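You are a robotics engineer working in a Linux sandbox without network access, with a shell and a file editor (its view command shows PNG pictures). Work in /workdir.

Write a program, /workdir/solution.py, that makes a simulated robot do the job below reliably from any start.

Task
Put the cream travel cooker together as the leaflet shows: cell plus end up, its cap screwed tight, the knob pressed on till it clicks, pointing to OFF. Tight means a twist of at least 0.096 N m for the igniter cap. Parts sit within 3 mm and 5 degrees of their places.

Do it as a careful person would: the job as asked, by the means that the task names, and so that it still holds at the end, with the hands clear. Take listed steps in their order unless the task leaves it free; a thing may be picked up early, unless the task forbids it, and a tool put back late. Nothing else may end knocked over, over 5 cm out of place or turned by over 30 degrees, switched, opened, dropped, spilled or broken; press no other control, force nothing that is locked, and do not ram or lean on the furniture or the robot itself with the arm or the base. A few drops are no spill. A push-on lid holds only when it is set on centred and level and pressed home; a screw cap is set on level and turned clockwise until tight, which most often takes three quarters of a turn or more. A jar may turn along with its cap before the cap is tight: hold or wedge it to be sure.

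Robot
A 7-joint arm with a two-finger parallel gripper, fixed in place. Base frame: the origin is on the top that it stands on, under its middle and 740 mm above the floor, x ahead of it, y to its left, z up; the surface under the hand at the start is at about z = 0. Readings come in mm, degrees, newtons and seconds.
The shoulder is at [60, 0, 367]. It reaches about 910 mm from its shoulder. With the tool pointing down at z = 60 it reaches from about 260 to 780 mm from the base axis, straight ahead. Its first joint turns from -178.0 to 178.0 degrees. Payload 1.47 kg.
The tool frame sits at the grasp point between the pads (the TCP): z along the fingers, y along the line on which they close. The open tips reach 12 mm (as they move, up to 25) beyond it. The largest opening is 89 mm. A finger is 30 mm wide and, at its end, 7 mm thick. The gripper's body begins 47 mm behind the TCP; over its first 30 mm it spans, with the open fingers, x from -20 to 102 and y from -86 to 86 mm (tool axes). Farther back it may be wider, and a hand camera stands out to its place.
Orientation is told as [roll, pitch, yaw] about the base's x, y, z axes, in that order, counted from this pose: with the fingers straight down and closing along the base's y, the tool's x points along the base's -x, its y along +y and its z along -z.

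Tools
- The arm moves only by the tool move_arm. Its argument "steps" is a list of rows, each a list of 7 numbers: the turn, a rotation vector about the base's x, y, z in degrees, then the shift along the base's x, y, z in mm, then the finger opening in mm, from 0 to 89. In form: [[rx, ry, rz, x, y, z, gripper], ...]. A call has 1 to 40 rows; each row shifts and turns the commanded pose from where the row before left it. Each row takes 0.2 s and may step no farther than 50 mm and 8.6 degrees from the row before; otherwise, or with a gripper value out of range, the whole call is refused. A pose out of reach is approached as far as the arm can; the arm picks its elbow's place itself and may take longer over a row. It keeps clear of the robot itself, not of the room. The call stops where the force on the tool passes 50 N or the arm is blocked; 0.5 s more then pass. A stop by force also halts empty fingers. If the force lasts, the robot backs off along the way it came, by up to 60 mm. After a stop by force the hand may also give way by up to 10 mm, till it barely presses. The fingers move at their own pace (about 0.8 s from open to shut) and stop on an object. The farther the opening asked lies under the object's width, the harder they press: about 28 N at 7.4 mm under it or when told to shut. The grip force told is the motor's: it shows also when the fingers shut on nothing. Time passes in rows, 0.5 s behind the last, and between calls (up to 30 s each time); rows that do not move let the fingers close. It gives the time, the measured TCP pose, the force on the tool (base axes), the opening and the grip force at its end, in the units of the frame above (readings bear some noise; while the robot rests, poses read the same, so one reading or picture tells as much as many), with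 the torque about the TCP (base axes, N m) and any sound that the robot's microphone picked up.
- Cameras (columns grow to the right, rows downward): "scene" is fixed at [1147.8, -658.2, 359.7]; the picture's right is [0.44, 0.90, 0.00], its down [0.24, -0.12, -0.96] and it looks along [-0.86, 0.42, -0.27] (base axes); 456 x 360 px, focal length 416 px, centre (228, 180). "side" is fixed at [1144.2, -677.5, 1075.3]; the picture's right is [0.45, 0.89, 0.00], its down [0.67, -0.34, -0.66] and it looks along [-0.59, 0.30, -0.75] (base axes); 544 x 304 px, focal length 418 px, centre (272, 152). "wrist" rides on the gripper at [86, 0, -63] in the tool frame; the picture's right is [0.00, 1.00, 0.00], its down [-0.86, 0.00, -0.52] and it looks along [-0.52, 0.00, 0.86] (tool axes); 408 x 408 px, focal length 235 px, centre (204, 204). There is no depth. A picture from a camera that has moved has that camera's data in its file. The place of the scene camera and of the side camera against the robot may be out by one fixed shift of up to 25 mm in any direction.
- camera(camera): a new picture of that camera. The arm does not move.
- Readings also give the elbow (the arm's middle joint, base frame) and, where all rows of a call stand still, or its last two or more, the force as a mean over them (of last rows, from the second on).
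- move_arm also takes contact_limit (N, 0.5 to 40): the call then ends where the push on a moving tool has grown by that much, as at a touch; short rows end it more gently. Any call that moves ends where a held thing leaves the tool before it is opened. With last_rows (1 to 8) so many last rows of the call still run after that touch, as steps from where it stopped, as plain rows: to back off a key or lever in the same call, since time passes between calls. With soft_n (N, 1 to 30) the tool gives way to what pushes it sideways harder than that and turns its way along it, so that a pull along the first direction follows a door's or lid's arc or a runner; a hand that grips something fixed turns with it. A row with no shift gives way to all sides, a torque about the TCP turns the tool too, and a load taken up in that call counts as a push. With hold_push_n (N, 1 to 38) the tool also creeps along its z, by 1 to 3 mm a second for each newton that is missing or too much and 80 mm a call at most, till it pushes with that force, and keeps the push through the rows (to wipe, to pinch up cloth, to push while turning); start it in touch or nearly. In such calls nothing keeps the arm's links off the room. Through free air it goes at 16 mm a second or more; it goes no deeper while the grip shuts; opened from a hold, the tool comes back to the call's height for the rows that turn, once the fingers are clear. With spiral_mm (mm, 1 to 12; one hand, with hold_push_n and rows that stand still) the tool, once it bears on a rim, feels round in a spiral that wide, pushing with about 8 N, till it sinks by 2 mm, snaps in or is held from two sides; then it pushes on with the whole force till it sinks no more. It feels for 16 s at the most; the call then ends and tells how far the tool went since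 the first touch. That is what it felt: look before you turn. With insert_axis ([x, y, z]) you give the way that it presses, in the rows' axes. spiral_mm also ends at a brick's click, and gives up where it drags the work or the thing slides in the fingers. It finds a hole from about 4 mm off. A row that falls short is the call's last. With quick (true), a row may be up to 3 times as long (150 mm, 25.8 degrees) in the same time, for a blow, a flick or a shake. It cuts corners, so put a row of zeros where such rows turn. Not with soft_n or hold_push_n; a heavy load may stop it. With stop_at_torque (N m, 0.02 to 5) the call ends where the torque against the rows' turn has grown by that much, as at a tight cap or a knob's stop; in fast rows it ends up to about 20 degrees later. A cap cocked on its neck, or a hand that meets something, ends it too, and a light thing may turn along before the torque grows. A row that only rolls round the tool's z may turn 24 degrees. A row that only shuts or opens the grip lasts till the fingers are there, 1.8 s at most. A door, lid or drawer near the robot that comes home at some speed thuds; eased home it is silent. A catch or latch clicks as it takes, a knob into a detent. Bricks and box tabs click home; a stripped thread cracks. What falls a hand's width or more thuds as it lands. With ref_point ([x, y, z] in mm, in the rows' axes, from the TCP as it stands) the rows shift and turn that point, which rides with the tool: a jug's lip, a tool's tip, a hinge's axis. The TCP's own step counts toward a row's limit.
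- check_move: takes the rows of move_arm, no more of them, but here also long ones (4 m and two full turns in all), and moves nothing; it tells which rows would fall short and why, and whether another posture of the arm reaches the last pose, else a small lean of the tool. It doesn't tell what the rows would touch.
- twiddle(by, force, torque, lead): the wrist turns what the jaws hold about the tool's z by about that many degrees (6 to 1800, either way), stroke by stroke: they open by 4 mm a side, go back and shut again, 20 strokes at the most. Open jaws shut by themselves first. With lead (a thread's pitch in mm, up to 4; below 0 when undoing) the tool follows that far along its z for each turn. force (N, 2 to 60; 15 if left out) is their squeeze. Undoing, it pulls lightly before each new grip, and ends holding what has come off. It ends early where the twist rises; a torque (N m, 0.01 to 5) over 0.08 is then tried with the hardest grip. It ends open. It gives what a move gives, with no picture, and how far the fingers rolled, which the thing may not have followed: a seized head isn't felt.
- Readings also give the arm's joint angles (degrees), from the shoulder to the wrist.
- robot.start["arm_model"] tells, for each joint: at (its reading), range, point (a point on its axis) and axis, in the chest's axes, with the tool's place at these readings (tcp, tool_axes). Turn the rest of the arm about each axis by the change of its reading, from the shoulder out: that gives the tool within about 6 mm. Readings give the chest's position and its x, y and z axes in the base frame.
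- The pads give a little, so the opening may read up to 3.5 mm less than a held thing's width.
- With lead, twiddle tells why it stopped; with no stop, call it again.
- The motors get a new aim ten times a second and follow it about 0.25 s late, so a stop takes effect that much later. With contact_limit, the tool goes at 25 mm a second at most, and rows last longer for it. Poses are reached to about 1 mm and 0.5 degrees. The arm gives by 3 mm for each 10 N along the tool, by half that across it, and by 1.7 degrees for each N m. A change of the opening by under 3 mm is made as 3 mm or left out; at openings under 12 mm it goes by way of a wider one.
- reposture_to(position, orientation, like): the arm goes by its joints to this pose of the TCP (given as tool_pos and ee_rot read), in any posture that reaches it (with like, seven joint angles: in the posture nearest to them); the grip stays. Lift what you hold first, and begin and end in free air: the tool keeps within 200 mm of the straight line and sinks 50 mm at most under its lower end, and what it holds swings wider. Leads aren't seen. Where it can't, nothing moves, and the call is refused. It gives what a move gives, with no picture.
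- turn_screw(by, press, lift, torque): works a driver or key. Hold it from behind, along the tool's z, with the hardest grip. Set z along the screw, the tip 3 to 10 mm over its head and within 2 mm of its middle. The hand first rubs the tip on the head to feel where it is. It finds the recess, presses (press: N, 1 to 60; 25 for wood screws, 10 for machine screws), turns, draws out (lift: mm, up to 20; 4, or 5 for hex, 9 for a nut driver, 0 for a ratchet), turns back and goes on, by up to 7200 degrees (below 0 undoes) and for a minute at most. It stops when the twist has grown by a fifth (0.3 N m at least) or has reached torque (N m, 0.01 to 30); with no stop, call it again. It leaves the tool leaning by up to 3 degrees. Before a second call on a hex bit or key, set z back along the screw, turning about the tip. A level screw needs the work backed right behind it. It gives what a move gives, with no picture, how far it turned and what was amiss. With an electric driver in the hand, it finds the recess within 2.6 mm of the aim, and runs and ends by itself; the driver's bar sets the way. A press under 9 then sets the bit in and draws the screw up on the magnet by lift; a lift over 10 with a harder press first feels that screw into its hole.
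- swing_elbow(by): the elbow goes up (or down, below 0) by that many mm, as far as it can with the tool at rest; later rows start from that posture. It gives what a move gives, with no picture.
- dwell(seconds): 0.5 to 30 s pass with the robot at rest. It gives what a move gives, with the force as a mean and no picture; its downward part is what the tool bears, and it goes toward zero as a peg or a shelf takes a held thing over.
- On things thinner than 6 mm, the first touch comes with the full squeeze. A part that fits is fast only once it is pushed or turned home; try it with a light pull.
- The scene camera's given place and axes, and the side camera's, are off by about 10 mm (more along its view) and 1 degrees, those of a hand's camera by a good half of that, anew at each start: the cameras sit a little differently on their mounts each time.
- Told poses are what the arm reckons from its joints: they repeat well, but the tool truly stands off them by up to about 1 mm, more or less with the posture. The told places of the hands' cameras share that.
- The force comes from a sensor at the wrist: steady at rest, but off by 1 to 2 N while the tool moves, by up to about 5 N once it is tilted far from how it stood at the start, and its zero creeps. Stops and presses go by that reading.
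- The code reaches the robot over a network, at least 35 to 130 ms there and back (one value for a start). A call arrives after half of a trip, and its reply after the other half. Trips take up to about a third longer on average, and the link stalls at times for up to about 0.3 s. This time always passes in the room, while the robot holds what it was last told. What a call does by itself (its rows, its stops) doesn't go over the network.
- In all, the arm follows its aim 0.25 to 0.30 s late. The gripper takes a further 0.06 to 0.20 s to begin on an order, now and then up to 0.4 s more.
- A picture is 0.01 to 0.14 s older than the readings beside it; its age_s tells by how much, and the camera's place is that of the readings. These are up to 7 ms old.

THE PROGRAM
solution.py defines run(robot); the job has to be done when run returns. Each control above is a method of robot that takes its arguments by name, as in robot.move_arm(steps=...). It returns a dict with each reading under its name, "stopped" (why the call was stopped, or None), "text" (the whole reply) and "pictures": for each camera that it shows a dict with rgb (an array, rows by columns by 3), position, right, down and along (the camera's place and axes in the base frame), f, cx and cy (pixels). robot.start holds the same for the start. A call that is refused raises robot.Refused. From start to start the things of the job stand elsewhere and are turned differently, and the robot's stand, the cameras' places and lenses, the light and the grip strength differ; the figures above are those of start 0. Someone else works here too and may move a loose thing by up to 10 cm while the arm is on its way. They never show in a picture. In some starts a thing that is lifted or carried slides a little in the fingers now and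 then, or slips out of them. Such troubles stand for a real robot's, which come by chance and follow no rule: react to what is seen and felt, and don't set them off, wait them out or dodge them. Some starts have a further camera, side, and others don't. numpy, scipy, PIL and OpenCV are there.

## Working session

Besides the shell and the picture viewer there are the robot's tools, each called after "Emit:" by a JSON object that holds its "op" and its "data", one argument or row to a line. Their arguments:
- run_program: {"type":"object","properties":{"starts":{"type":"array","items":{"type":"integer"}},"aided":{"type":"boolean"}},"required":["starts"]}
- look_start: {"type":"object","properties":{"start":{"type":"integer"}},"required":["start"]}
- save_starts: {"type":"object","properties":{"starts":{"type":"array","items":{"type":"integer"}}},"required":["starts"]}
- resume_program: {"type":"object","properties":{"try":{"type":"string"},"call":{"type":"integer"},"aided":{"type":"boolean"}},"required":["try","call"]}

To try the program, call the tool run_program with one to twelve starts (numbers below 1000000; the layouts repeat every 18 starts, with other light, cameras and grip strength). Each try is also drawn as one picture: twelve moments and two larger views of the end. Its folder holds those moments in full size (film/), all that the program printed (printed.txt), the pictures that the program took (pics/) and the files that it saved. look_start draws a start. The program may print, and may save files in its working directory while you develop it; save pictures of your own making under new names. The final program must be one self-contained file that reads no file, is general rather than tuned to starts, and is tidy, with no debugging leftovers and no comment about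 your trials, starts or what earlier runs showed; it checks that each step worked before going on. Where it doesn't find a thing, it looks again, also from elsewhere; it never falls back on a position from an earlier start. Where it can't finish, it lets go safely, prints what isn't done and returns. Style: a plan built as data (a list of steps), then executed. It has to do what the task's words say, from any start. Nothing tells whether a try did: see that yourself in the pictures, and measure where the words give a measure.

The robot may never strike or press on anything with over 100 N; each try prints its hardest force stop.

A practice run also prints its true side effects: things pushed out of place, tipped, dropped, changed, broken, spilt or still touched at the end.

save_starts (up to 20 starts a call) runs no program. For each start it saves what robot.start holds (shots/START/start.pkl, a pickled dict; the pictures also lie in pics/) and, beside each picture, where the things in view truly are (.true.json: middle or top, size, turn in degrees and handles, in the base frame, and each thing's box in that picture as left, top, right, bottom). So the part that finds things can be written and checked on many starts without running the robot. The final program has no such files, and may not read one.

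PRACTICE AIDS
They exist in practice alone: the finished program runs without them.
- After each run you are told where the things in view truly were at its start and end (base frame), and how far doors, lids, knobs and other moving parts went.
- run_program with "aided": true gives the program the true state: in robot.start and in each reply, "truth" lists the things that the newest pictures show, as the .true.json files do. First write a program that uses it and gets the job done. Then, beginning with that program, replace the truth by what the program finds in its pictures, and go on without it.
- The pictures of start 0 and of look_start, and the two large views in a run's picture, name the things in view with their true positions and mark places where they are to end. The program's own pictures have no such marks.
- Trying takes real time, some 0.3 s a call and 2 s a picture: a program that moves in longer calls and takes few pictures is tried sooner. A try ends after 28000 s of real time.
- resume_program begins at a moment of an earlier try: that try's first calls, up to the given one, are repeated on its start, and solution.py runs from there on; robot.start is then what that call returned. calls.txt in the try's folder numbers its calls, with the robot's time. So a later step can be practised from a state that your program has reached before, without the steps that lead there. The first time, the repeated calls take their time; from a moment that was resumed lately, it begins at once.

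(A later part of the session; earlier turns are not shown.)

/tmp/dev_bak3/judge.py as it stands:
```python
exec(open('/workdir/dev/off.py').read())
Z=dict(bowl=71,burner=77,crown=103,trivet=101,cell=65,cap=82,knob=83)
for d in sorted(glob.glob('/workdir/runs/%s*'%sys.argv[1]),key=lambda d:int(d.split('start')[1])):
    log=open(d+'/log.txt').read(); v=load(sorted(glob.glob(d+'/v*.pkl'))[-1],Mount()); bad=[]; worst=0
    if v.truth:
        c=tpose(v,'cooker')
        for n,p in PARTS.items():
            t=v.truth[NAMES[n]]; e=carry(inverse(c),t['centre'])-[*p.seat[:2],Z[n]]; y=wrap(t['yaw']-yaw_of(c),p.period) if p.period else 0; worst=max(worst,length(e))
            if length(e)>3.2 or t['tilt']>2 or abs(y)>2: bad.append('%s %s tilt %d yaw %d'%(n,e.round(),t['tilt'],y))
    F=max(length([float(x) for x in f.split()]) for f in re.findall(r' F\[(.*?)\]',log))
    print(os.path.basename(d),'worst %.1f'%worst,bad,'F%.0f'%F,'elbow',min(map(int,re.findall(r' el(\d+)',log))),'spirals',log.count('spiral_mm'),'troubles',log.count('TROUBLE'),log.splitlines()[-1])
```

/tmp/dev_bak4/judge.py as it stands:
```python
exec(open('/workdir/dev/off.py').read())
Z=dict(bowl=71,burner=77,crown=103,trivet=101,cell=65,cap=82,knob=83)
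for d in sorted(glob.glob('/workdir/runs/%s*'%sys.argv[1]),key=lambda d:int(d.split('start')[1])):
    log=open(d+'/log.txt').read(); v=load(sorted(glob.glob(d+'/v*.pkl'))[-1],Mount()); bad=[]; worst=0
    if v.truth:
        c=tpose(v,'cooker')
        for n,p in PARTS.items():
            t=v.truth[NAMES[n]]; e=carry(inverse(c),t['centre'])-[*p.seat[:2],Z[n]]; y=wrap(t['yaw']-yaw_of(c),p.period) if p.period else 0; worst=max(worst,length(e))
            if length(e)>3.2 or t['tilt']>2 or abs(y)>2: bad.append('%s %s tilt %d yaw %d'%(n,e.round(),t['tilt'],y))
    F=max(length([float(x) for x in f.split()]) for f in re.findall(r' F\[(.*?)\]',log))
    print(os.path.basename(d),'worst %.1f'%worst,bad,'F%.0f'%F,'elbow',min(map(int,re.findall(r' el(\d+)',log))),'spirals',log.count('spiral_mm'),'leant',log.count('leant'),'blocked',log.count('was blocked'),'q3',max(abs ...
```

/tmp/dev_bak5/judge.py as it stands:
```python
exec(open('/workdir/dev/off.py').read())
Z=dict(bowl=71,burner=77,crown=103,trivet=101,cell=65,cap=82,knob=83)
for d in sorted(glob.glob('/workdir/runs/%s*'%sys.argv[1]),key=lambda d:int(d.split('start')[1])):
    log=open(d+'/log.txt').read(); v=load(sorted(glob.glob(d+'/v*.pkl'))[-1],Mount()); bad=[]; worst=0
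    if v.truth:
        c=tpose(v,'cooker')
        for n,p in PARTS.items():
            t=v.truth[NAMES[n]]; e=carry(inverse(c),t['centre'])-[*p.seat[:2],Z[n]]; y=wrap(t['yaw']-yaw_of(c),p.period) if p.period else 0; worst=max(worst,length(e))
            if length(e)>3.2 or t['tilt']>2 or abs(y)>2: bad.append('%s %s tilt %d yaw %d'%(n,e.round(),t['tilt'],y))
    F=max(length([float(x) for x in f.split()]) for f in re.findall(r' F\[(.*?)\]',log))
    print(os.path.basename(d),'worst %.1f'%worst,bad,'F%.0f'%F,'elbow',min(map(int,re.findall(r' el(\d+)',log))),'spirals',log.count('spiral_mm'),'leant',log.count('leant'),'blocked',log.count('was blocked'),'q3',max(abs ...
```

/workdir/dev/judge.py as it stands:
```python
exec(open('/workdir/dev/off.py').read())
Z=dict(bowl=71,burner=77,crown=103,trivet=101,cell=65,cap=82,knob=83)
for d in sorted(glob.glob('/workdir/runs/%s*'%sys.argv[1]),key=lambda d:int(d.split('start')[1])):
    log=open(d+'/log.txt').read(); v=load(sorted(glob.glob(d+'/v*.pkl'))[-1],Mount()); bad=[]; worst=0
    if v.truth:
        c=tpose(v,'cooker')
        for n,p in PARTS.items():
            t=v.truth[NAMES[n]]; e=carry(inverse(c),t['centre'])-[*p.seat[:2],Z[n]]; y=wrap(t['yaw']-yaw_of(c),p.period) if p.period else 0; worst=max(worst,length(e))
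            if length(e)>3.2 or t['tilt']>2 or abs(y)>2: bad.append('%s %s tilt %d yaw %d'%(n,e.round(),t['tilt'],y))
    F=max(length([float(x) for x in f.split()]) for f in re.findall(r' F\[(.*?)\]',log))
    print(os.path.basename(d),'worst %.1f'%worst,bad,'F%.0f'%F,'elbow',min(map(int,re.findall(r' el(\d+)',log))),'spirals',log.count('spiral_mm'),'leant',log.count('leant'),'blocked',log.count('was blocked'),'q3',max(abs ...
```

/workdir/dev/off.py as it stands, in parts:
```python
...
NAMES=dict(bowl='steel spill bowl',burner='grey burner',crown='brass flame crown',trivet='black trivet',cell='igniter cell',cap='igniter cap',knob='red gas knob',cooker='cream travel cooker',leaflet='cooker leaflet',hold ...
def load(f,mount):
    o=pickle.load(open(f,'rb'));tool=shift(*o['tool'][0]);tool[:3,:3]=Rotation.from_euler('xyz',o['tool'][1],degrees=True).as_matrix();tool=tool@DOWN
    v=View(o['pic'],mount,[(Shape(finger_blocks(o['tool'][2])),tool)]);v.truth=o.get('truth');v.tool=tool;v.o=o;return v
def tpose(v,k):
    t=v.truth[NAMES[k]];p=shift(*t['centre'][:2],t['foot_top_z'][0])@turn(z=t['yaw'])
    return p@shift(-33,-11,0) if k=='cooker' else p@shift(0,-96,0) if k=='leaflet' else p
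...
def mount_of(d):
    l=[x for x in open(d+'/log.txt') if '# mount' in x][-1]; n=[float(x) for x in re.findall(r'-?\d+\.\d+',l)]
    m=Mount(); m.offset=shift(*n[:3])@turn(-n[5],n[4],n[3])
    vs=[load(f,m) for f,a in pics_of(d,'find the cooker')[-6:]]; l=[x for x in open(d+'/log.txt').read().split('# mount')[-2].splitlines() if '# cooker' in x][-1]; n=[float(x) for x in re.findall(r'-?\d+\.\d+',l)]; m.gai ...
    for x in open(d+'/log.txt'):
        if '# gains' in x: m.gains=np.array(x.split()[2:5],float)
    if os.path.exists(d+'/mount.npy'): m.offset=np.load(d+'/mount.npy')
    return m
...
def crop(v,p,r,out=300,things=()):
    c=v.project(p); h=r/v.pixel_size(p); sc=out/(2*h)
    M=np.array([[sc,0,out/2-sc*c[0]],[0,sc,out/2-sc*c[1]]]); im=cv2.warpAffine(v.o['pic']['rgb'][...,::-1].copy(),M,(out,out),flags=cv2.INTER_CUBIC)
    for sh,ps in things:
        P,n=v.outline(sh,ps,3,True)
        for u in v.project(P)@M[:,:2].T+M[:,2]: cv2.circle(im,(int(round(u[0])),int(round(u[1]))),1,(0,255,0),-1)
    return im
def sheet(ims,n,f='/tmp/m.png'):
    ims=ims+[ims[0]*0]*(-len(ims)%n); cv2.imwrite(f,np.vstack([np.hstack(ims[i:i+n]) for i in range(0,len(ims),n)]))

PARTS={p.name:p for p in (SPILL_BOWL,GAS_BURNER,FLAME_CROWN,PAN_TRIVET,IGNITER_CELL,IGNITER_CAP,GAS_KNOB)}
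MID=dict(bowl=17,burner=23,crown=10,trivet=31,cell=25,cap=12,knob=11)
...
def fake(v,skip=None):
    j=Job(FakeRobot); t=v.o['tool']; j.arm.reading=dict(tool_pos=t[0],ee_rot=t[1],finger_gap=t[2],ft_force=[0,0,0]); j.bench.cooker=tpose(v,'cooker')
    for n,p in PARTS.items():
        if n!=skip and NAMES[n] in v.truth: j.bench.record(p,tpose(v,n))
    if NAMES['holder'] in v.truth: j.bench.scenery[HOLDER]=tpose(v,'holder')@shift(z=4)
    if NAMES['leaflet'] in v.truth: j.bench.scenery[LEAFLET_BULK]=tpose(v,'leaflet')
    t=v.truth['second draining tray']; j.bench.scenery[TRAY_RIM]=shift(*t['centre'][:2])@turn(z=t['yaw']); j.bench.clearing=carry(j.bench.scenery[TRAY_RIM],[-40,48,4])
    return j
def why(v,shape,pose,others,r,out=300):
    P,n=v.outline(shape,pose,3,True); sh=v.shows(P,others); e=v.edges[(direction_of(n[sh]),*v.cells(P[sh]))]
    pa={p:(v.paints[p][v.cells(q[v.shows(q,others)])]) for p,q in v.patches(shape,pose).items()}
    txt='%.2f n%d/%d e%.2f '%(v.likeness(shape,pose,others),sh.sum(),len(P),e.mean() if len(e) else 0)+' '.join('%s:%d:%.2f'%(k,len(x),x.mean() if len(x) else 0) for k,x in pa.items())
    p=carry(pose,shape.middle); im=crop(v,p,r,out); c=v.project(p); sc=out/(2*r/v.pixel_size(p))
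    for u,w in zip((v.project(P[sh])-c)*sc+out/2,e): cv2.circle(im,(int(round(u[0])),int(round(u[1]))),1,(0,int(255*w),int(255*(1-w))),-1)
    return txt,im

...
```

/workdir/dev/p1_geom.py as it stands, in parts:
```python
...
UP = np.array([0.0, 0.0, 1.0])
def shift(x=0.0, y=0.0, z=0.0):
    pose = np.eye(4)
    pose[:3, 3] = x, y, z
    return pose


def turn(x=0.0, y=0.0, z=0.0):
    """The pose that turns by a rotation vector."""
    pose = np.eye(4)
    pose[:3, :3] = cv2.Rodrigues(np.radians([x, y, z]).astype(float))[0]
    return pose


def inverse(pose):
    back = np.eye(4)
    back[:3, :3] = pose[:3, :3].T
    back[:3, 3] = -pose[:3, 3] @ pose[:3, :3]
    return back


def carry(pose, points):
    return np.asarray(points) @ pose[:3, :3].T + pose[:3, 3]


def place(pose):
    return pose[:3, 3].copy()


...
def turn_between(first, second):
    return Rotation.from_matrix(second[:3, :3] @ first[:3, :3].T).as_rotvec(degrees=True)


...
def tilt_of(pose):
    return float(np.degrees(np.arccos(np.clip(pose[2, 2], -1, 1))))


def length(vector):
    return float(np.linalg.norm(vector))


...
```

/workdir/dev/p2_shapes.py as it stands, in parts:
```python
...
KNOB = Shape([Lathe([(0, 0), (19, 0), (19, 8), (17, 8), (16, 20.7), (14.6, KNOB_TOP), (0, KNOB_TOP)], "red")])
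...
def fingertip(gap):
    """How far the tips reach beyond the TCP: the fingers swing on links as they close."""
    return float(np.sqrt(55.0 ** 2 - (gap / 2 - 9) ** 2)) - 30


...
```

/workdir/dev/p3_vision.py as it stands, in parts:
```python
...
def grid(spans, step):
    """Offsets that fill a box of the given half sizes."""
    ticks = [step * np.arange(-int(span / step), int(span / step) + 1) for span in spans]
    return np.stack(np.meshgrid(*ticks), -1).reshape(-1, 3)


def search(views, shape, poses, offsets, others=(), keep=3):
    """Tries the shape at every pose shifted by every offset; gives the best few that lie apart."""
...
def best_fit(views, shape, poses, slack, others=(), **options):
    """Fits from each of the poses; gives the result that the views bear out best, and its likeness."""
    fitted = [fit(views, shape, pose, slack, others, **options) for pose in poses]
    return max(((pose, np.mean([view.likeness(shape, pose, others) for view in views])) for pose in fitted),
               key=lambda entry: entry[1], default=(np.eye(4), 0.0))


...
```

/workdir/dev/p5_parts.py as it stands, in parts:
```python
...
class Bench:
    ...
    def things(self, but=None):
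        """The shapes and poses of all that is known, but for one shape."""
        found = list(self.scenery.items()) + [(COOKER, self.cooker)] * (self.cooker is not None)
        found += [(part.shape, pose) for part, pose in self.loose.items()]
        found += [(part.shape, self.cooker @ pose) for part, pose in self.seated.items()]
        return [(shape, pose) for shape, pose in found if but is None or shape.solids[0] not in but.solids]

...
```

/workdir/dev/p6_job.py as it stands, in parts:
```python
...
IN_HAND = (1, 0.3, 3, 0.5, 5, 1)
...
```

```bash
cd /workdir; python3 dev/judge.py 024; grep -E "# (cooker|mount|TROU)" runs/024_start58/log.txt | cut -c1-200; n=$(grep -n "press the knob" runs/024_start54/log.txt | head -1 | cut -d: -f1); tail -n +$n runs/024_start54/log.txt | cut -c1-230 | head -130
```

```text
024_start54 worst 1.6 [] F23 elbow 432 spirals 3 leant 0 blocked 0 q3 49 troubles 4 real 510 s, cpu 68 s
024_start58 worst 422.4 ['bowl [279.  46. -50.] tilt 0 yaw 0', 'burner [416.  55. -50.] tilt 0 yaw 0', 'crown [388. -23. -89.] tilt 0 yaw 0', 'trivet [-287.   28.  -66.] tilt 0 yaw -11', 'cell [ 106. -129.  -32.] tilt 0 yaw 0', 'cap [ 158. -164.  -66.] tilt 0 yaw 0', 'knob [187.   9. -68.] tilt 0 yaw -90'] F1 elbow 555 spirals 0 leant 0 blocked 0 q3 33 troubles 7 real 249 s, cpu 77 s
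024_start62 worst 1.4 [] F29 elbow 429 spirals 1 leant 0 blocked 0 q3 30 troubles 1 real 871 s, cpu 353 s
024_start64 worst 2.0 [] F22 elbow 437 spirals 1 leant 0 blocked 0 q3 46 troubles 0 real 407 s, cpu 58 s
   # cooker [606.5 -109.0 0.0] yaw -42.0 zax [0.0 0.0] 0.65 0.65 0.64 0.49   ERR [70.4 -18.9 0.0] yaw 177.0 true tilt 0
   # cooker [601.0 -118.1 0.0] yaw -42.7 zax [-0.0 0.0] 0.26 0.36 0.30 0.31 0.28 0.28   ERR [64.7 -28.4 0.0] yaw 176.3 true tilt 0
   # mount [2.3 1.4 2.1] yaw 0.4 zax [0.4 0.6] 
   # TROUBLE the views of the cooker do not agree
   # cooker [606.8 -109.2 -0.0] yaw -42.0 zax [-0.0 0.0] 0.64 0.64 0.63 0.49   ERR [70.7 -19.1 0.0] yaw 177.0 true tilt 0
   # cooker [600.8 -118.1 0.0] yaw -42.5 zax [-0.0 0.0] 0.27 0.36 0.31 0.32 0.28 0.29   ERR [64.6 -28.3 0.0] yaw 176.5 true tilt 0
   # mount [2.3 1.6 2.2] yaw 0.4 zax [0.3 0.6] 
   # TROUBLE the views of the cooker do not agree
   # cooker [606.8 -109.1 -0.0] yaw -41.9 zax [0.0 0.0] 0.65 0.64 0.65 0.50   ERR [70.7 -18.9 0.0] yaw 177.1 true tilt 0
   # cooker [600.8 -117.9 0.0] yaw -42.5 zax [-0.0 0.0] 0.29 0.37 0.35 0.35 0.30 0.31   ERR [64.6 -28.1 0.0] yaw 176.5 true tilt 0
   # mount [2.6 1.7 2.2] yaw 0.5 zax [0.2 0.5] 
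   # TROUBLE the views of the cooker do not agree
   # cooker [606.8 -109.3 0.0] yaw -39.0 zax [0.0 0.0] 0.65 0.65 0.64 0.52   ERR [71.4 -17.5 0.0] yaw -180.0 true tilt 0
   # cooker [600.9 -118.0 0.0] yaw -38.8 zax [-0.0 0.0] 0.30 0.41 0.32 0.31 0.29 0.32   ERR [65.5 -26.1 0.0] yaw -179.8 true tilt 0
   # mount [2.5 1.7 2.1] yaw 0.3 zax [0.3 0.5] 
   # TROUBLE the views of the cooker do not agree
   # cooker [606.8 -109.2 0.0] yaw -41.9 zax [-0.0 0.0] 0.64 0.64 0.64 0.50   ERR [70.7 -19.0 0.0] yaw 177.1 true tilt 0
   # cooker [601.0 -117.9 0.0] yaw -42.6 zax [-0.0 0.0] 0.27 0.36 0.30 0.31 0.27 0.29   ERR [64.7 -28.1 0.0] yaw 176.4 true tilt 0
   # mount [2.8 1.8 2.2] yaw 0.6 zax [0.2 0.5] 
   # TROUBLE the views of the cooker do not agree
   # cooker [606.7 -109.3 0.0] yaw -41.8 zax [0.0 0.0] 0.66 0.66 0.66 0.53   ERR [70.6 -19.1 0.0] yaw 177.2 true tilt 0
   # cooker [600.8 -118.0 0.0] yaw -42.3 zax [-0.0 0.0] 0.30 0.39 0.35 0.35 0.30 0.31   ERR [64.6 -28.1 0.0] yaw 176.7 true tilt 0
   # mount [2.7 1.8 2.2] yaw 0.4 zax [0.2 0.5] 
   # TROUBLE the views of the cooker do not agree
   # cooker [606.8 -109.2 0.0] yaw -39.0 zax [0.0 0.0] 0.65 0.65 0.65 0.50   ERR [71.4 -17.4 0.0] yaw -180.0 true tilt 0
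   # cooker [601.0 -118.0 0.0] yaw -39.6 zax [-0.0 0.0] 0.30 0.41 0.32 0.32 0.29 0.33   ERR [65.4 -26.6 0.0] yaw 179.4 true tilt 0
   # mount [2.2 1.8 2.2] yaw 0.5 zax [0.3 0.5] 
   # TROUBLE the views of the cooker do not agree
   # == press the knob on, pointing to OFF locate
   # == press the knob on, pointing to OFF stand_up
   # == press the knob on, pointing to OFF pick
   # grasp [663.9 -403.6 41.1] yaw -40.0 zax [11.4 -9.6] 6.08 -6.83 15.00 15.00 0.00
222 t424 17x[103 228 -107 -29] g89  -> [645.4 -387.4 133.2] [-0.1 14.9 139.8] F[0.3 0.6 -0.3] T[-0.08 0.02 -0.04] gap 88.8/0 q [-8 82 3 50] el518 
223 t426 3x[0 -0 -0 -0] g89  -> [645.2 -387.4 133.2] [-0.2 14.9 139.8] F[0.2 0.4 -0.2] T[-0.05 0.02 -0.03] gap 88.8/0 q [-8 82 3 50] el518 
224 pic
   # knob [668.7 -408.2 4.0] yaw -0.0 zax [-0.0 0.0] 0.69   ERR [1.7 0.8 -0.0] yaw -51.0 true tilt 0
   # grasp [663.8 -404.2 41.1] yaw -39.6 zax [11.5 -9.5] 6.53 -6.30 15.00 15.00 0.00
225 t427 4x[0 9 -8 -44] g89  -> [653.0 -395.9 89.1] [0.4 15.0 140.4] F[0.1 0.6 -0.5] T[-0.10 -0.01 -0.03] gap 88.8/0 q [-8 76 3 57] el484 
226 t428 3x[0 0 -0 0] g89  -> [654.0 -396.5 89.5] [0.4 14.9 140.4] F[0.1 0.8 -0.4] T[-0.13 -0.01 -0.03] gap 88.8/0 q [-8 76 3 57] el483 
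227 pic
   # knob [668.8 -408.4 4.0] yaw 50.4 zax [0.0 -0.0] 0.76   ERR [1.8 0.6 -0.0] yaw -0.6 true tilt 0
228 t431 3x[0 0 0 0] g50  -> [654.0 -396.5 89.5] [-0.2 14.9 140.3] F[0.0 0.6 -0.2] T[-0.11 -0.02 -0.03] gap 50.0/0 q [-7 76 3 57] el483 
229 t435 19x[-0 10 -8 -48] g50 {'contact_limit': 5} -> [664.2 -404.4 41.0] [-0.2 15.3 140.3] F[0.1 0.7 -0.3] T[-0.10 -0.01 -0.03] gap 50.0/0 q [-7 68 3 66] el440 
230 pic
   # knob [668.9 -408.5 4.0] yaw 50.2 zax [0.0 -0.0] 0.69   ERR [1.9 0.5 -0.0] yaw -0.8 true tilt 0
231 t437 3x[0 0 0 0] g0  -> [664.1 -404.4 40.9] [-0.2 15.3 140.3] F[0.1 0.8 -0.2] T[-0.12 0.00 -0.04] gap 32.7/28 q [-7 68 3 66] el440 
232 pic
   # hold [-3.8 -1.0 37.2] yaw -90.6 zax [15.3 -0.2] 
   # knob [669.5 -407.4 4.0] yaw 50.9 zax [0.0 -0.0]    ERR [1.5 0.6 -1.0] yaw -0.1 true tilt 0
233 t440 10x[0 0 0 35] g0 {'contact_limit': 9} -> [663.8 -405.0 75.6] [-0.2 15.3 140.3] F[0.1 0.7 -0.2] T[-0.10 0.00 -0.04] gap 32.7/28 q [-7 71 3 61] el462 
234 pic
   # hold [-3.1 -1.0 36.7] yaw -90.6 zax [15.4 -0.1] 0.66
   # knob [669.7 -408.4 39.3] yaw 50.9 zax [-0.0 -0.2]    ERR [1.7 0.6 -0.7] yaw -0.1 true tilt 0
   # == press the knob on, pointing to OFF seat
235 t443 12x[-58 -260 19 79] g0  -> [404.7 -386.1 154.2] [-0.1 15.4 81.8] F[0.1 0.5 -0.3] T[-0.07 0.01 -0.01] gap 32.7/28 q [-40 126 51 26] el614 
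236 t444 swing_e {'by': 300} -> [404.5 -386.4 154.4] [-0.1 15.4 81.7] F[0.0 0.6 0.2] T[-0.08 -0.02 -0.01] gap 32.7/28 q [-29 127 60 22] el620 !! out of reach, approached as far as the arm can: row 1
237 t445 repostu  -> [404.3 -386.4 154.0] [-0.1 15.4 81.8] F[-0.1 0.6 0.0] T[-0.07 -0.01 -0.02] gap 32.7/28 q [-15 126 68 20] el624 
238 t446 3x[0 0 0 0] g0  -> [404.4 -386.1 154.3] [0.0 15.4 81.8] F[0.3 0.3 -0.4] T[-0.05 0.04 -0.02] gap 32.7/28 q [-15 126 68 20] el624 
239 t448 3x[0 -0 0 1] g0  -> [404.3 -386.2 155.2] [0.0 15.4 81.8] F[0.2 0.3 -0.4] T[-0.05 0.02 -0.02] gap 32.7/28 q [-15 126 68 20] el624 
240 pic
   # hold [-4.8 -1.4 36.1] yaw -90.6 zax [15.2 0.1] 0.73
   # knob [405.0 -391.3 119.1] yaw -7.6 zax [-0.1 0.2]    ERR [1.0 0.7 -0.9] yaw 0.4 true tilt 0
   # cooker [283.7 -318.6 -0.0] yaw -7.5 zax [-0.0 -0.0] 0.74   ERR [1.8 0.1 -0.0] yaw -0.5 true tilt 0
241 t450 8x[0 -1 -2 -27] g0 {'contact_limit': 6} -> [403.0 -387.8 127.8] [0.0 15.4 81.8] F[0.3 0.1 -0.5] T[-0.03 0.04 -0.02] gap 32.7/28 q [-15 126 69 24] el613 
242 pic
   # hold [-6.4 -1.6 31.4] yaw -91.0 zax [38.0 0.0] 0.78
   # knob [404.2 -390.2 95.8] yaw -7.0 zax [-3.1 -22.3]    ERR [1.6 -0.4 3.0] yaw 1.0 true tilt 0
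   # cooker [283.5 -318.4 -0.0] yaw -7.5 zax [-0.0 -0.0] 0.45   ERR [1.6 0.2 -0.0] yaw -0.5 true tilt 0
243 t452 6x[-1 1 9 -11] g0 {'contact_limit': 6} -> [404.1 -379.4 117.8] [0.0 31.8 81.6] F[0.2 0.1 -0.2] T[0.00 0.03 -0.01] gap 32.7/28 q [-41 131 102 31] el598 !! stopped in row 5: TOUCH
   # TROUBLE the knob met something over its seat
244 t454 3x[0 0 0 0] g0  -> [403.4 -380.6 118.0] [-0.2 31.6 81.4] F[0.4 0.5 -0.1] T[-0.04 0.03 -0.03] gap 32.7/28 q [-41 131 102 31] el598 
245 t456 11x[0 0 0 40] g0 {'contact_limit': 12} -> [403.7 -381.3 157.7] [-0.2 31.6 81.5] F[0.2 0.6 -0.3] T[-0.08 0.02 -0.02] gap 32.7/27 q [-41 132 98 23] el620 
   # == press the knob on, pointing to OFF locate
   # == press the knob on, pointing to OFF stand_up
   # == press the knob on, pointing to OFF pick
   # == press the knob on, pointing to OFF seat
246 t458 3x[-0 1 3 -10] g0  -> [404.3 -377.8 147.4] [0.2 37.8 81.5] F[0.3 0.5 -0.2] T[-0.05 0.01 -0.02] gap 32.7/28 q [-49 132 111 29] el606 
247 t459 swing_e {'by': 300} -> [404.4 -377.7 147.4] [0.2 37.8 81.5] F[0.5 0.6 -0.2] T[-0.08 0.04 -0.04] gap 32.7/28 q [-22 130 122 22] el621 !! out of reach, approached as far as the arm can: row 1
248 t460 3x[-0 0 -1 -0] g0  -> [404.3 -377.9 147.3] [-0.4 38.0 80.7] F[0.2 0.5 -0.2] T[-0.06 0.00 -0.02] gap 32.7/28 q [-23 130 123 22] el621 
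249 pic
   # hold [-5.3 -1.8 31.3] yaw -86.4 zax [37.3 0.1] 0.68
   # knob [403.8 -393.1 119.4] yaw -13.5 zax [-0.3 0.7]    ERR [1.7 0.0 2.4] yaw -5.5 true tilt 22
   # cooker [283.8 -318.3 -0.0] yaw -7.5 zax [-0.0 -0.0] 0.48   ERR [1.9 0.4 -0.0] yaw -0.5 true tilt 0
250 t463 8x[6 -1 0 -28] g0 {'contact_limit': 6} -> [403.2 -378.4 119.7] [0.2 37.5 87.3] F[0.2 0.4 0.0] T[-0.03 0.00 -0.01] gap 32.7/28 q [-25 129 129 26] el609 
251 pic
   # hold [-5.2 -1.5 31.0] yaw -94.4 zax [37.9 0.1] 0.71
   # knob [403.9 -393.2 91.9] yaw 2.9 zax [0.0 -0.4]    ERR [0.9 0.7 2.9] yaw 4.9 true tilt 22
   # cooker [283.6 -318.4 -0.0] yaw -7.5 zax [-0.0 -0.0] 0.35   ERR [1.8 0.3 -0.0] yaw -0.5 true tilt 0
252 t464 3x[0 0 0 15] g0  -> [403.3 -378.2 134.5] [0.2 37.5 87.3] F[0.5 0.5 -0.4] T[-0.08 0.05 -0.06] gap 32.7/28 q [-25 130 125 23] el617 
253 t467 10x[38 -62 24 149] g0  -> [341.0 -354.3 283.5] [0.2 0.2 128.5] F[0.3 0.5 -0.3] T[-0.07 0.03 -0.02] gap 32.7/28 q [-11 125 0 -1] el661 
254 t468 3x[-0 0 0 -0] g0  -> [341.1 -354.3 283.4] [0.2 0.2 128.5] F[0.3 0.6 -0.3] T[-0.09 0.03 -0.02] gap 32.7/28 q [-11 125 0 -1] el661 
255 pic
   # cooker [283.8 -318.2 -0.0] yaw -7.3 zax [-0.0 -0.0] 0.49   ERR [2.0 0.5 -0.0] yaw -0.3 true tilt 0
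   # TROUBLE the cooker had to be found anew
256 t477 3x[0 0 0 0] g0  -> [341.0 -354.3 283.4] [0.2 0.2 128.5] F[0.4 0.4 -0.4] T[-0.07 0.04 -0.01] gap 32.7/27 q [-11 125 0 -1] el661 
257 t480 11x[0 0 0 40] g0 {'contact_limit': 12} -> [341.3 -353.6 323.4] [0.2 0.2 128.6] F[0.2 0.3 -0.2] T[-0.03 0.03 -0.02] gap 32.7/28 q [-11 121 1 -3] el662 
   # == press the knob on, pointing to OFF locate
   # == press the knob on, pointing to OFF stand_up
   # == press the knob on, pointing to OFF pick
   # == press the knob on, pointing to OFF seat
258 t483 11x[-48 65 -24 -177] g0  -> [406.3 -378.0 145.5] [0.0 37.6 77.1] F[0.0 0.3 0.1] T[-0.02 -0.02 0.00] gap 32.7/28 q [-14 128 124 22] el620 
259 t484 3x[-0 0 0 0] g0  -> [406.3 -378.0 145.7] [0.0 37.6 77.0] F[0.2 0.4 0.0] T[-0.04 0.01 -0.02] gap 32.7/28 q [-14 128 124 22] el620 
260 pic
   # hold [-5.5 -1.7 31.2] yaw -90.7 zax [38.1 0.1] 0.70
   # knob [404.6 -392.7 117.7] yaw -12.0 zax [-0.2 -0.5]    ERR [1.6 0.2 2.7] yaw -0.0 true tilt 22
   # cooker [283.8 -318.2 -0.0] yaw -7.3 zax [-0.0 -0.0] 0.50   ERR [2.0 0.4 -0.0] yaw -0.3 true tilt 0
261 t487 8x[5 -1 0 -27] g0 {'contact_limit': 6} -> [405.2 -377.1 120.0] [0.2 37.9 81.7] F[0.4 0.4 0.0] T[-0.03 0.04 -0.04] gap 32.7/28 q [-16 128 129 26] el610 
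262 pic
   # hold [-5.6 -1.7 31.2] yaw -82.5 zax [38.2 0.1] 0.69
   # knob [404.7 -392.0 92.0] yaw -17.8 zax [-0.0 -0.3]    ERR [1.7 -0.0 3.0] yaw -9.8 true tilt 22
   # cooker [283.8 -318.5 -0.0] yaw -7.3 zax [-0.0 -0.0] 0.36   ERR [1.9 0.2 -0.0] yaw -0.3 true tilt 0
263 t489 4x[10 -3 -0 -4] g0 {'contact_limit': 6} -> [402.5 -376.6 116.6] [0.0 38.1 92.3] F[1.9 1.5 2.6] T[-0.07 -0.04 0.00] gap 32.7/28 q [-19 129 134 25] el611 
264 t490 16x[-0 -0 -0 -20] g0 {'contact_limit': 3} -> [401.8 -376.6 116.6] [0.2 38.0 92.3] F[-0.2 1.4 1.4] T[-0.03 0.04 -0.04] gap 32.7/28 q [-19 129 134 25] el612 !! stopped in row 2: TOUCH
   # proud [404.0 -391.4 88.6] yaw -7.2 zax [0.0 -0.2] 15.64
265 t495 5x[0 0 0 0] g0 {'hold_push_n': 6, 'spiral_mm': 4, 'insert_axis': [0, 0, -1]} -> [400.9 -374.9 110.1] [-0.9 38.6 91.9] F[0.8 0.6 0.6] T[-0.08 -0.05 0.02] gap 32.7/28 q [-19 129 139 26] el609 !! the tool went since the firs
266 t496 3x[0 -0 1 2] g0  -> [400.7 -373.5 112.1] [-0.9 38.6 91.9] F[0.2 0.5 0.8] T[-0.03 -0.03 0.00] gap 32.7/28 q [-19 130 139 26] el610 
   # proud [403.4 -388.5 84.3] yaw -6.9 zax [-0.9 0.3] 11.14
267 pic
   # cooker [283.6 -318.2 -0.0] yaw -7.3 zax [-0.0 -0.0] 0.35   ERR [1.8 0.5 -0.0] yaw -0.3 true tilt 0
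   # TROUBLE the knob did not go into its seat
268 t498 3x[0 0 0 0] g0  -> [400.7 -373.5 112.0] [-0.9 38.6 91.9] F[0.1 0.5 0.5] T[-0.04 -0.04 0.01] gap 32.7/28 q [-19 130 139 26] el610 
269 t501 11x[0 0 0 40] g0 {'contact_limit': 12} -> [400.6 -373.8 151.0] [-0.9 38.6 91.9] F[0.0 0.9 -0.2] T[-0.11 -0.01 -0.02] gap 32.7/28 q [-19 133 128 18] el629 
   # == press the knob on, pointing to OFF locate
   # == press the knob on, pointing to OFF stand_up
   # == press the knob on, pointing to OFF pick
   # == press the knob on, pointing to OFF seat
270 t502 3x[-0 1 -4 -4] g0  -> [402.0 -377.3 147.1] [0.0 38.7 92.0] F[0.0 0.9 -0.1] T[-0.09 -0.01 0.00] gap 32.7/28 q [-19 132 127 20] el626 
271 t503 3x[0 -0 -0 -0] g0  -> [402.0 -377.2 146.1] [0.5 38.4 92.3] F[0.1 0.8 -0.5] T[-0.12 0.00 -0.02] gap 32.7/28 q [-19 131 126 20] el626 
272 pic
   # hold [-5.6 -1.6 31.8] yaw -86.8 zax [37.6 0.1] 0.72
   # knob [404.0 -392.5 117.7] yaw -1.9 zax [0.2 0.8]    ERR [1.0 0.6 2.7] yaw -4.9 true tilt 18
   # cooker [283.7 -318.1 -0.0] yaw -7.4 zax [-0.0 -0.0] 0.39   ERR [1.9 0.6 -0.0] yaw -0.4 true tilt 0
273 t506 8x[-5 2 0 -26] g0 {'contact_limit': 6} -> [404.0 -377.4 119.7] [0.0 37.6 86.5] F[-0.1 0.1 -0.1] T[-0.01 -0.03 0.00] gap 32.7/28 q [-18 129 130 25] el612 
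274 pic
   # hold [-5.3 -1.6 31.2] yaw -89.0 zax [38.0 0.2] 0.75
   # knob [404.7 -392.3 91.7] yaw -4.6 zax [-0.2 -0.4]    ERR [1.7 0.6 2.7] yaw -1.6 true tilt 17
   # cooker [283.6 -318.3 -0.0] yaw -7.3 zax [-0.0 -0.0] 0.32   ERR [1.7 0.4 -0.0] yaw -0.3 true tilt 0
275 t508 3x[-3 1 0 -5] g0 {'contact_limit': 6} -> [404.4 -377.1 115.3] [0.4 37.9 84.2] F[-1.2 3.4 1.9] T[-0.01 0.02 -0.01] gap 32.7/28 q [-18 128 130 26] el608 
276 t509 16x[-0 -0 -0 -20] g0 {'contact_limit': 3} -> [404.2 -377.5 115.2] [0.3 38.0 84.2] F[0.2 0.6 -0.1] T[-0.07 -0.01 -0.01] gap 32.7/28 q [-18 128 130 26] el608 !! stopped in row 3: TOUCH
   # proud [404.1 -392.6 87.3] yaw -7.1 zax [0.0 -0.0] 14.35
277 t528 5x[0 0 0 0] g0 {'hold_push_n': 6, 'spiral_mm': 4, 'insert_axis': [0, 0, -1]} -> [403.2 -377.8 104.2] [-1.4 38.5 81.9] F[3.0 0.0 4.8] T[-0.08 0.01 0.01] gap 32.7/28 q [-19 127 136 28] el602 !! the tool went since the first
278 t529 3x[0 -0 0 2] g0  -> [403.1 -377.5 104.4] [-1.6 38.4 81.8] F[4.7 -1.8 0.1] T[-0.08 -0.12 0.10] gap 32.7/28 q [-19 128 136 28] el602 
279 t530 3x[0 2 -1 0] g0  -> [403.2 -377.6 104.3] [-1.3 38.4 81.8] F[2.4 0.0 2.3] T[-0.06 -0.05 0.05] gap 32.7/28 q [-19 127 136 28] el602 
280 t531 3x[0 1 0 1] g0  -> [403.2 -377.6 104.3] [-1.3 38.4 81.8] F[2.7 0.1 2.5] T[-0.05 -0.02 0.03] gap 32.7/28 q [-19 127 136 28] el602 
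281 t533 3x[0 1 0 1] g0  -> [403.3 -377.6 104.3] [-1.2 38.4 81.7] F[2.1 -1.5 -0.3] T[-0.03 -0.06 0.04] gap 32.7/28 q [-19 127 135 28] el602 
   # proud [403.3 -393.0 76.6] yaw -8.6 zax [-1.1 0.5] 3.45
282 pic
   # cooker [283.5 -318.3 -0.0] yaw -7.3 zax [-0.0 -0.0] 0.35   ERR [1.6 0.4 -0.0] yaw -0.3 true tilt 0
283 t535 3x[0 0 0 0] g45  -> [402.5 -376.9 104.5] [-1.2 38.4 81.7] F[0.2 0.6 0.2] T[-0.05 0.01 -0.02] gap 44.3/0 q [-19 128 136 28] el602 
284 t537 8x[-0 3 35 43] g45  -> [406.1 -342.2 147.1] [-1.2 38.4 81.8] F[-0.2 0.5 0.1] T[-0.04 -0.04 0.01] gap 44.3/0 q [-17 134 130 18] el630 
285 t539 3x[0 0 0 0] g89  -> [406.1 -342.2 147.0] [-1.2 38.4 81.8] F[-0.3 0.5 -0.1] T[-0.06 -0.05 0.02] gap 88.8/0 q [-17 134 130 18] el630 
   # == press the knob on, pointing to OFF press
286 t542 14x[73 -2 -50 10] g46  -> [403.5 -392.6 157.1] [0.0 0.0 161.0] F[0.1 0.9 -0.2] T[-0.13 -0.01 -0.02] gap 45.9/0 q [16 116 -23 24] el613 
287 t543 repostu  -> [403.4 -392.7 156.9] [-0.3 0.0 161.1] F[0.1 0.0 -0.1] T[-0.01 0.00 -0.02] gap 45.9/0 q [-1 116 -31 24] el615 
288 t545 3x[0 0 0 0] g46  -> [403.4 -392.7 156.9] [-0.2 0.0 161.1] F[0.3 0.2 -0.3] T[-0.03 0.03 -0.02] gap 45.9/0 q [-1 116 -31 24] el615 
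289 t546 3x[0 1 0 0] g46  -> [403.9 -391.9 157.1] [0.3 -0.2 161.1] F[0.3 0.7 -0.4] T[-0.11 0.03 -0.02] gap 45.9/0 q [-1 116 -30 24] el615 
290 pic
   # cooker [283.6 -318.5 -0.0] yaw -7.3 zax [-0.0 -0.0] 0.77   ERR [1.7 0.2 -0.0] yaw -0.3 true tilt 0
```

```bash
cd /workdir && cat > /tmp/t5.py <<'EOF'
exec(open('/workdir/dev/off.py').read())
d='runs/024_start54'; m=mount_of(d); ims=[]
for n in (234,240,242,249):
    v=load(d+'/v%03d.pkl'%n,m); j=fake(v,'knob'); oth=j.bench.things()
    if n==240: hold=None
    t=tpose(v,'knob'); t=shift(1.5,.5,0)@t
    if n==249: t=v.tool@hold
    pads=v.tool@shift(z=fingertip(32)-6)
    p,l=best_fit([v],KNOB,[t],IN_HAND,oth,frame=pads)
    if n==240: hold=inverse(v.tool)@p
    ims.append(crop(v,carry(p,KNOB.middle),30,400)); txt,im=why(v,KNOB,p,oth,30,400); ims.append(im); print(n,txt,tilt_of(p))
    for sw in range(-24,25,6):
        s=pads@turn(y=sw)@inverse(pads)@p
        q,l=best_fit([v],KNOB,search([v],KNOB,[s],grid((5,0,10),1.25)@v.tool[:3,:3].T,oth),IN_HAND,oth,frame=pads); print('   ',sw,'%.2f'%l,'%.1f'%length(turn_between(p,q)),place(q)-place(p))
        if sw==-24: q0=q
    ims.append(why(v,KNOB,q0,oth,30,400)[1])
sheet(ims,3)
EOF
python3 /tmp/t5.py
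```

```text
234 0.66 n212/256 e0.73 red:56:0.91 0.166048443868844
    -24 0.65 22.7 [-2.1   1.74  4.28]
    -18 0.66 21.9 [-2.01  1.67  4.22]
    -12 0.68 10.6 [-1.59  1.32  0.77]
    -6 0.66 0.3 [-0.04  0.11 -0.08]
    0 0.66 0.1 [ 0.02  0.03 -0.  ]
    6 0.66 0.2 [-0.01  0.06 -0.15]
    12 0.59 6.1 [ 0.53 -0.44 -0.47]
    18 0.48 11.2 [ 0.83 -0.6  -1.  ]
    24 0.42 16.0 [ 1.35 -1.15 -0.66]
240 0.71 n205/257 e0.78 red:54:0.90 0.2028246434538139
    -24 0.77 23.5 [0.36 2.92 4.06]
    -18 0.64 14.5 [-0.17 -0.92  5.14]
    -12 0.70 10.6 [0.19 2.09 0.5 ]
    -6 0.65 5.6 [ 0.49  4.42 -4.  ]
    0 0.72 0.2 [ 0.    0.27 -0.51]
    6 0.65 5.9 [-0.13 -0.42 -0.92]
    12 0.65 6.5 [-0.15 -0.35 -1.08]
    18 0.62 7.6 [-0.2  -0.63 -0.85]
    24 0.47 15.1 [-0.31 -1.4  -1.04]
242 0.71 n205/257 e0.78 red:54:0.91 0.33837570686453633
    -24 0.76 23.7 [0.43 2.91 4.19]
    -18 0.76 23.2 [0.43 2.78 4.19]
    -12 0.70 13.2 [0.34 2.46 1.12]
    -6 0.66 5.5 [ 0.39  4.32 -3.87]
    0 0.71 0.2 [ 0.09  0.31 -0.54]
    6 0.64 6.0 [-0.06 -0.57 -0.68]
    12 0.64 6.5 [-0.1  -0.52 -0.84]
    18 0.50 13.7 [-0.25 -1.68 -0.35]
    24 0.47 16.5 [-0.33 -3.21  1.47]
249 0.69 n204/256 e0.73 red:51:0.94 22.145500795083443
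    -24 0.68 22.3 [0.6  4.01 3.24]
    -18 0.60 14.0 [0.1  1.08 5.35]
    -12 0.65 9.2 [ 0.2   2.06 -0.94]
    -6 0.70 1.0 [ 0.04  0.43 -0.89]
    0 0.71 0.2 [ 0.02  0.   -0.48]
    6 0.61 6.2 [-0.15 -0.73 -0.73]
    12 0.60 6.3 [-0.15 -0.77 -0.48]
    18 0.48 14.8 [-0.3  -1.62 -0.48]
    24 0.47 17.9 [-0.4  -2.09  0.26]
```

View /tmp/m.png

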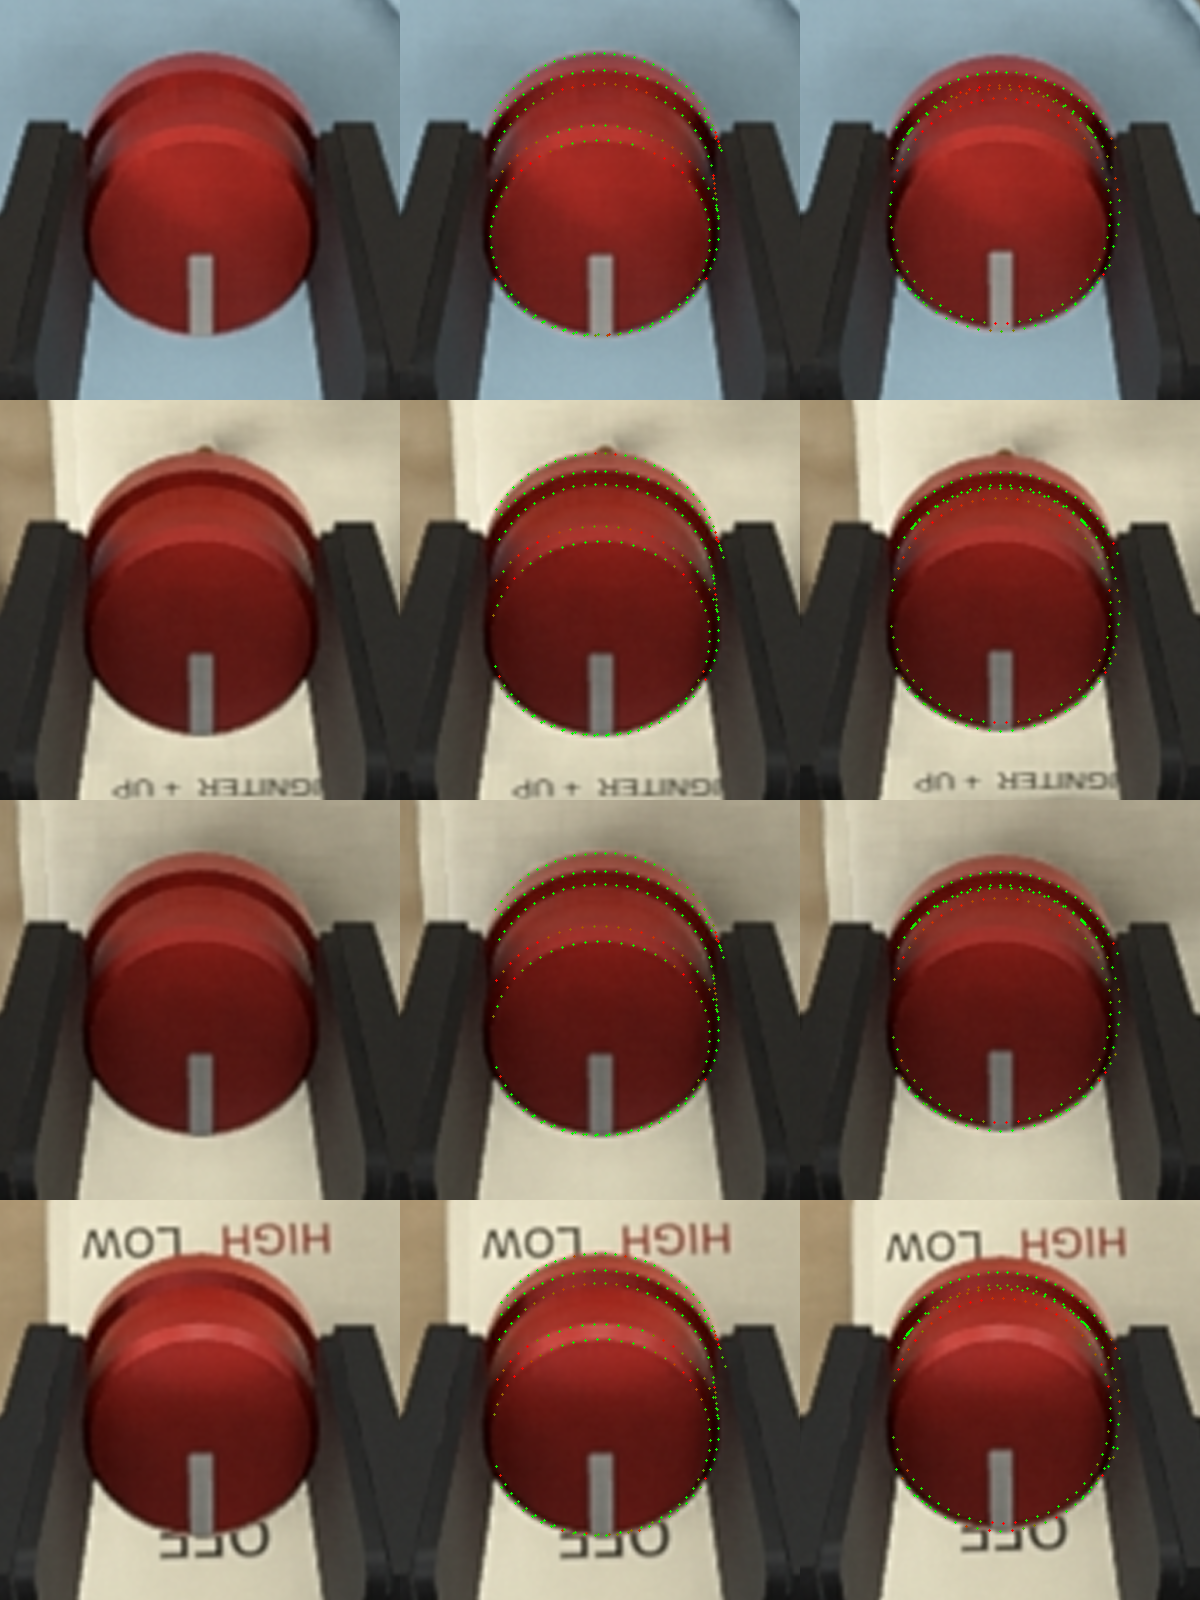

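```bash
cd /workdir; cat > /tmp/t6.py <<'EOF'
exec(open('/workdir/dev/off.py').read())
from multiprocessing import Pool
cv2.setNumThreads(1)
def one(d):
    out=[]
    try: m=mount_of(d)
    except Exception as e: return out
    lines=open(d+'/log.txt').read().splitlines(); pic=None; hold=None
    for i,l in enumerate(lines):
        if l.endswith(' pic'): pic=int(l.split()[0])
        if '# hold' in l and i+1<len(lines):
            name=lines[i+1].split()[1]
            if name not in PARTS: continue
            part=PARTS[name]; n=[float(x) for x in re.findall(r'-?\d+\.\d+',lines[i+1])]; nh=re.findall(r'-?\d+\.\d+',l)
            v=load(d+'/v%03d.pkl'%pic,m)
            if abs(n[4])+abs(n[5])>40: hold=None; continue
            logged=shift(*n[:3])@turn(-n[5],n[4],0)@turn(z=n[3])
            if len(nh)==6: hold=inverse(v.tool)@logged if v.truth[NAMES[name]]['tilt']<30 else None; continue
            if hold is None: continue
            try: oth=fake(v,name).bench.things()
            except KeyError: oth=[]
            tool=v.tool; pads,before=tool@shift(z=fingertip(part.width)-6),tool@hold
            swung=[pads@turn(y=s)@inverse(pads)@before for s in range(-24,25,3)]; offsets=grid((5,0,10),1.25)@tool[:3,:3].T-6*UP
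            res=[best_fit([v],part.shape,s,IN_HAND,oth,frame=pads) for s in ([before],search([v],part.shape,[before],offsets,oth),search([v],part.shape,swung,offsets,oth))]
            t=v.truth[NAMES[name]]
            out.append((d[5:],pic,name,t['tilt'],[(float(l),tilt_of(p),float((carry(p,(0,0,MID[name]))-t['centre'])[2])) for p,l in res]))
            best=min(res,key=lambda r:abs(tilt_of(r[0])-t['tilt'])+abs((carry(r[0],(0,0,MID[name]))-t['centre'])[2]))
            hold=inverse(tool)@best[0]
    return out
ds=[d for p in ('015','016','021','022','024') for d in sorted(glob.glob('runs/%s_*'%p))]
with Pool(2) as P: R=sum(P.map(one,ds,1),[])
pickle.dump(R,open('/tmp/t6.pkl','wb')); print(len(R))
EOF
export OMP_NUM_THREADS=1 OPENBLAS_NUM_THREADS=1; time python3 /tmp/t6.py
```

```text
821
real	3m31.040s
user	6m39.769s
sys	0m6.369s
```

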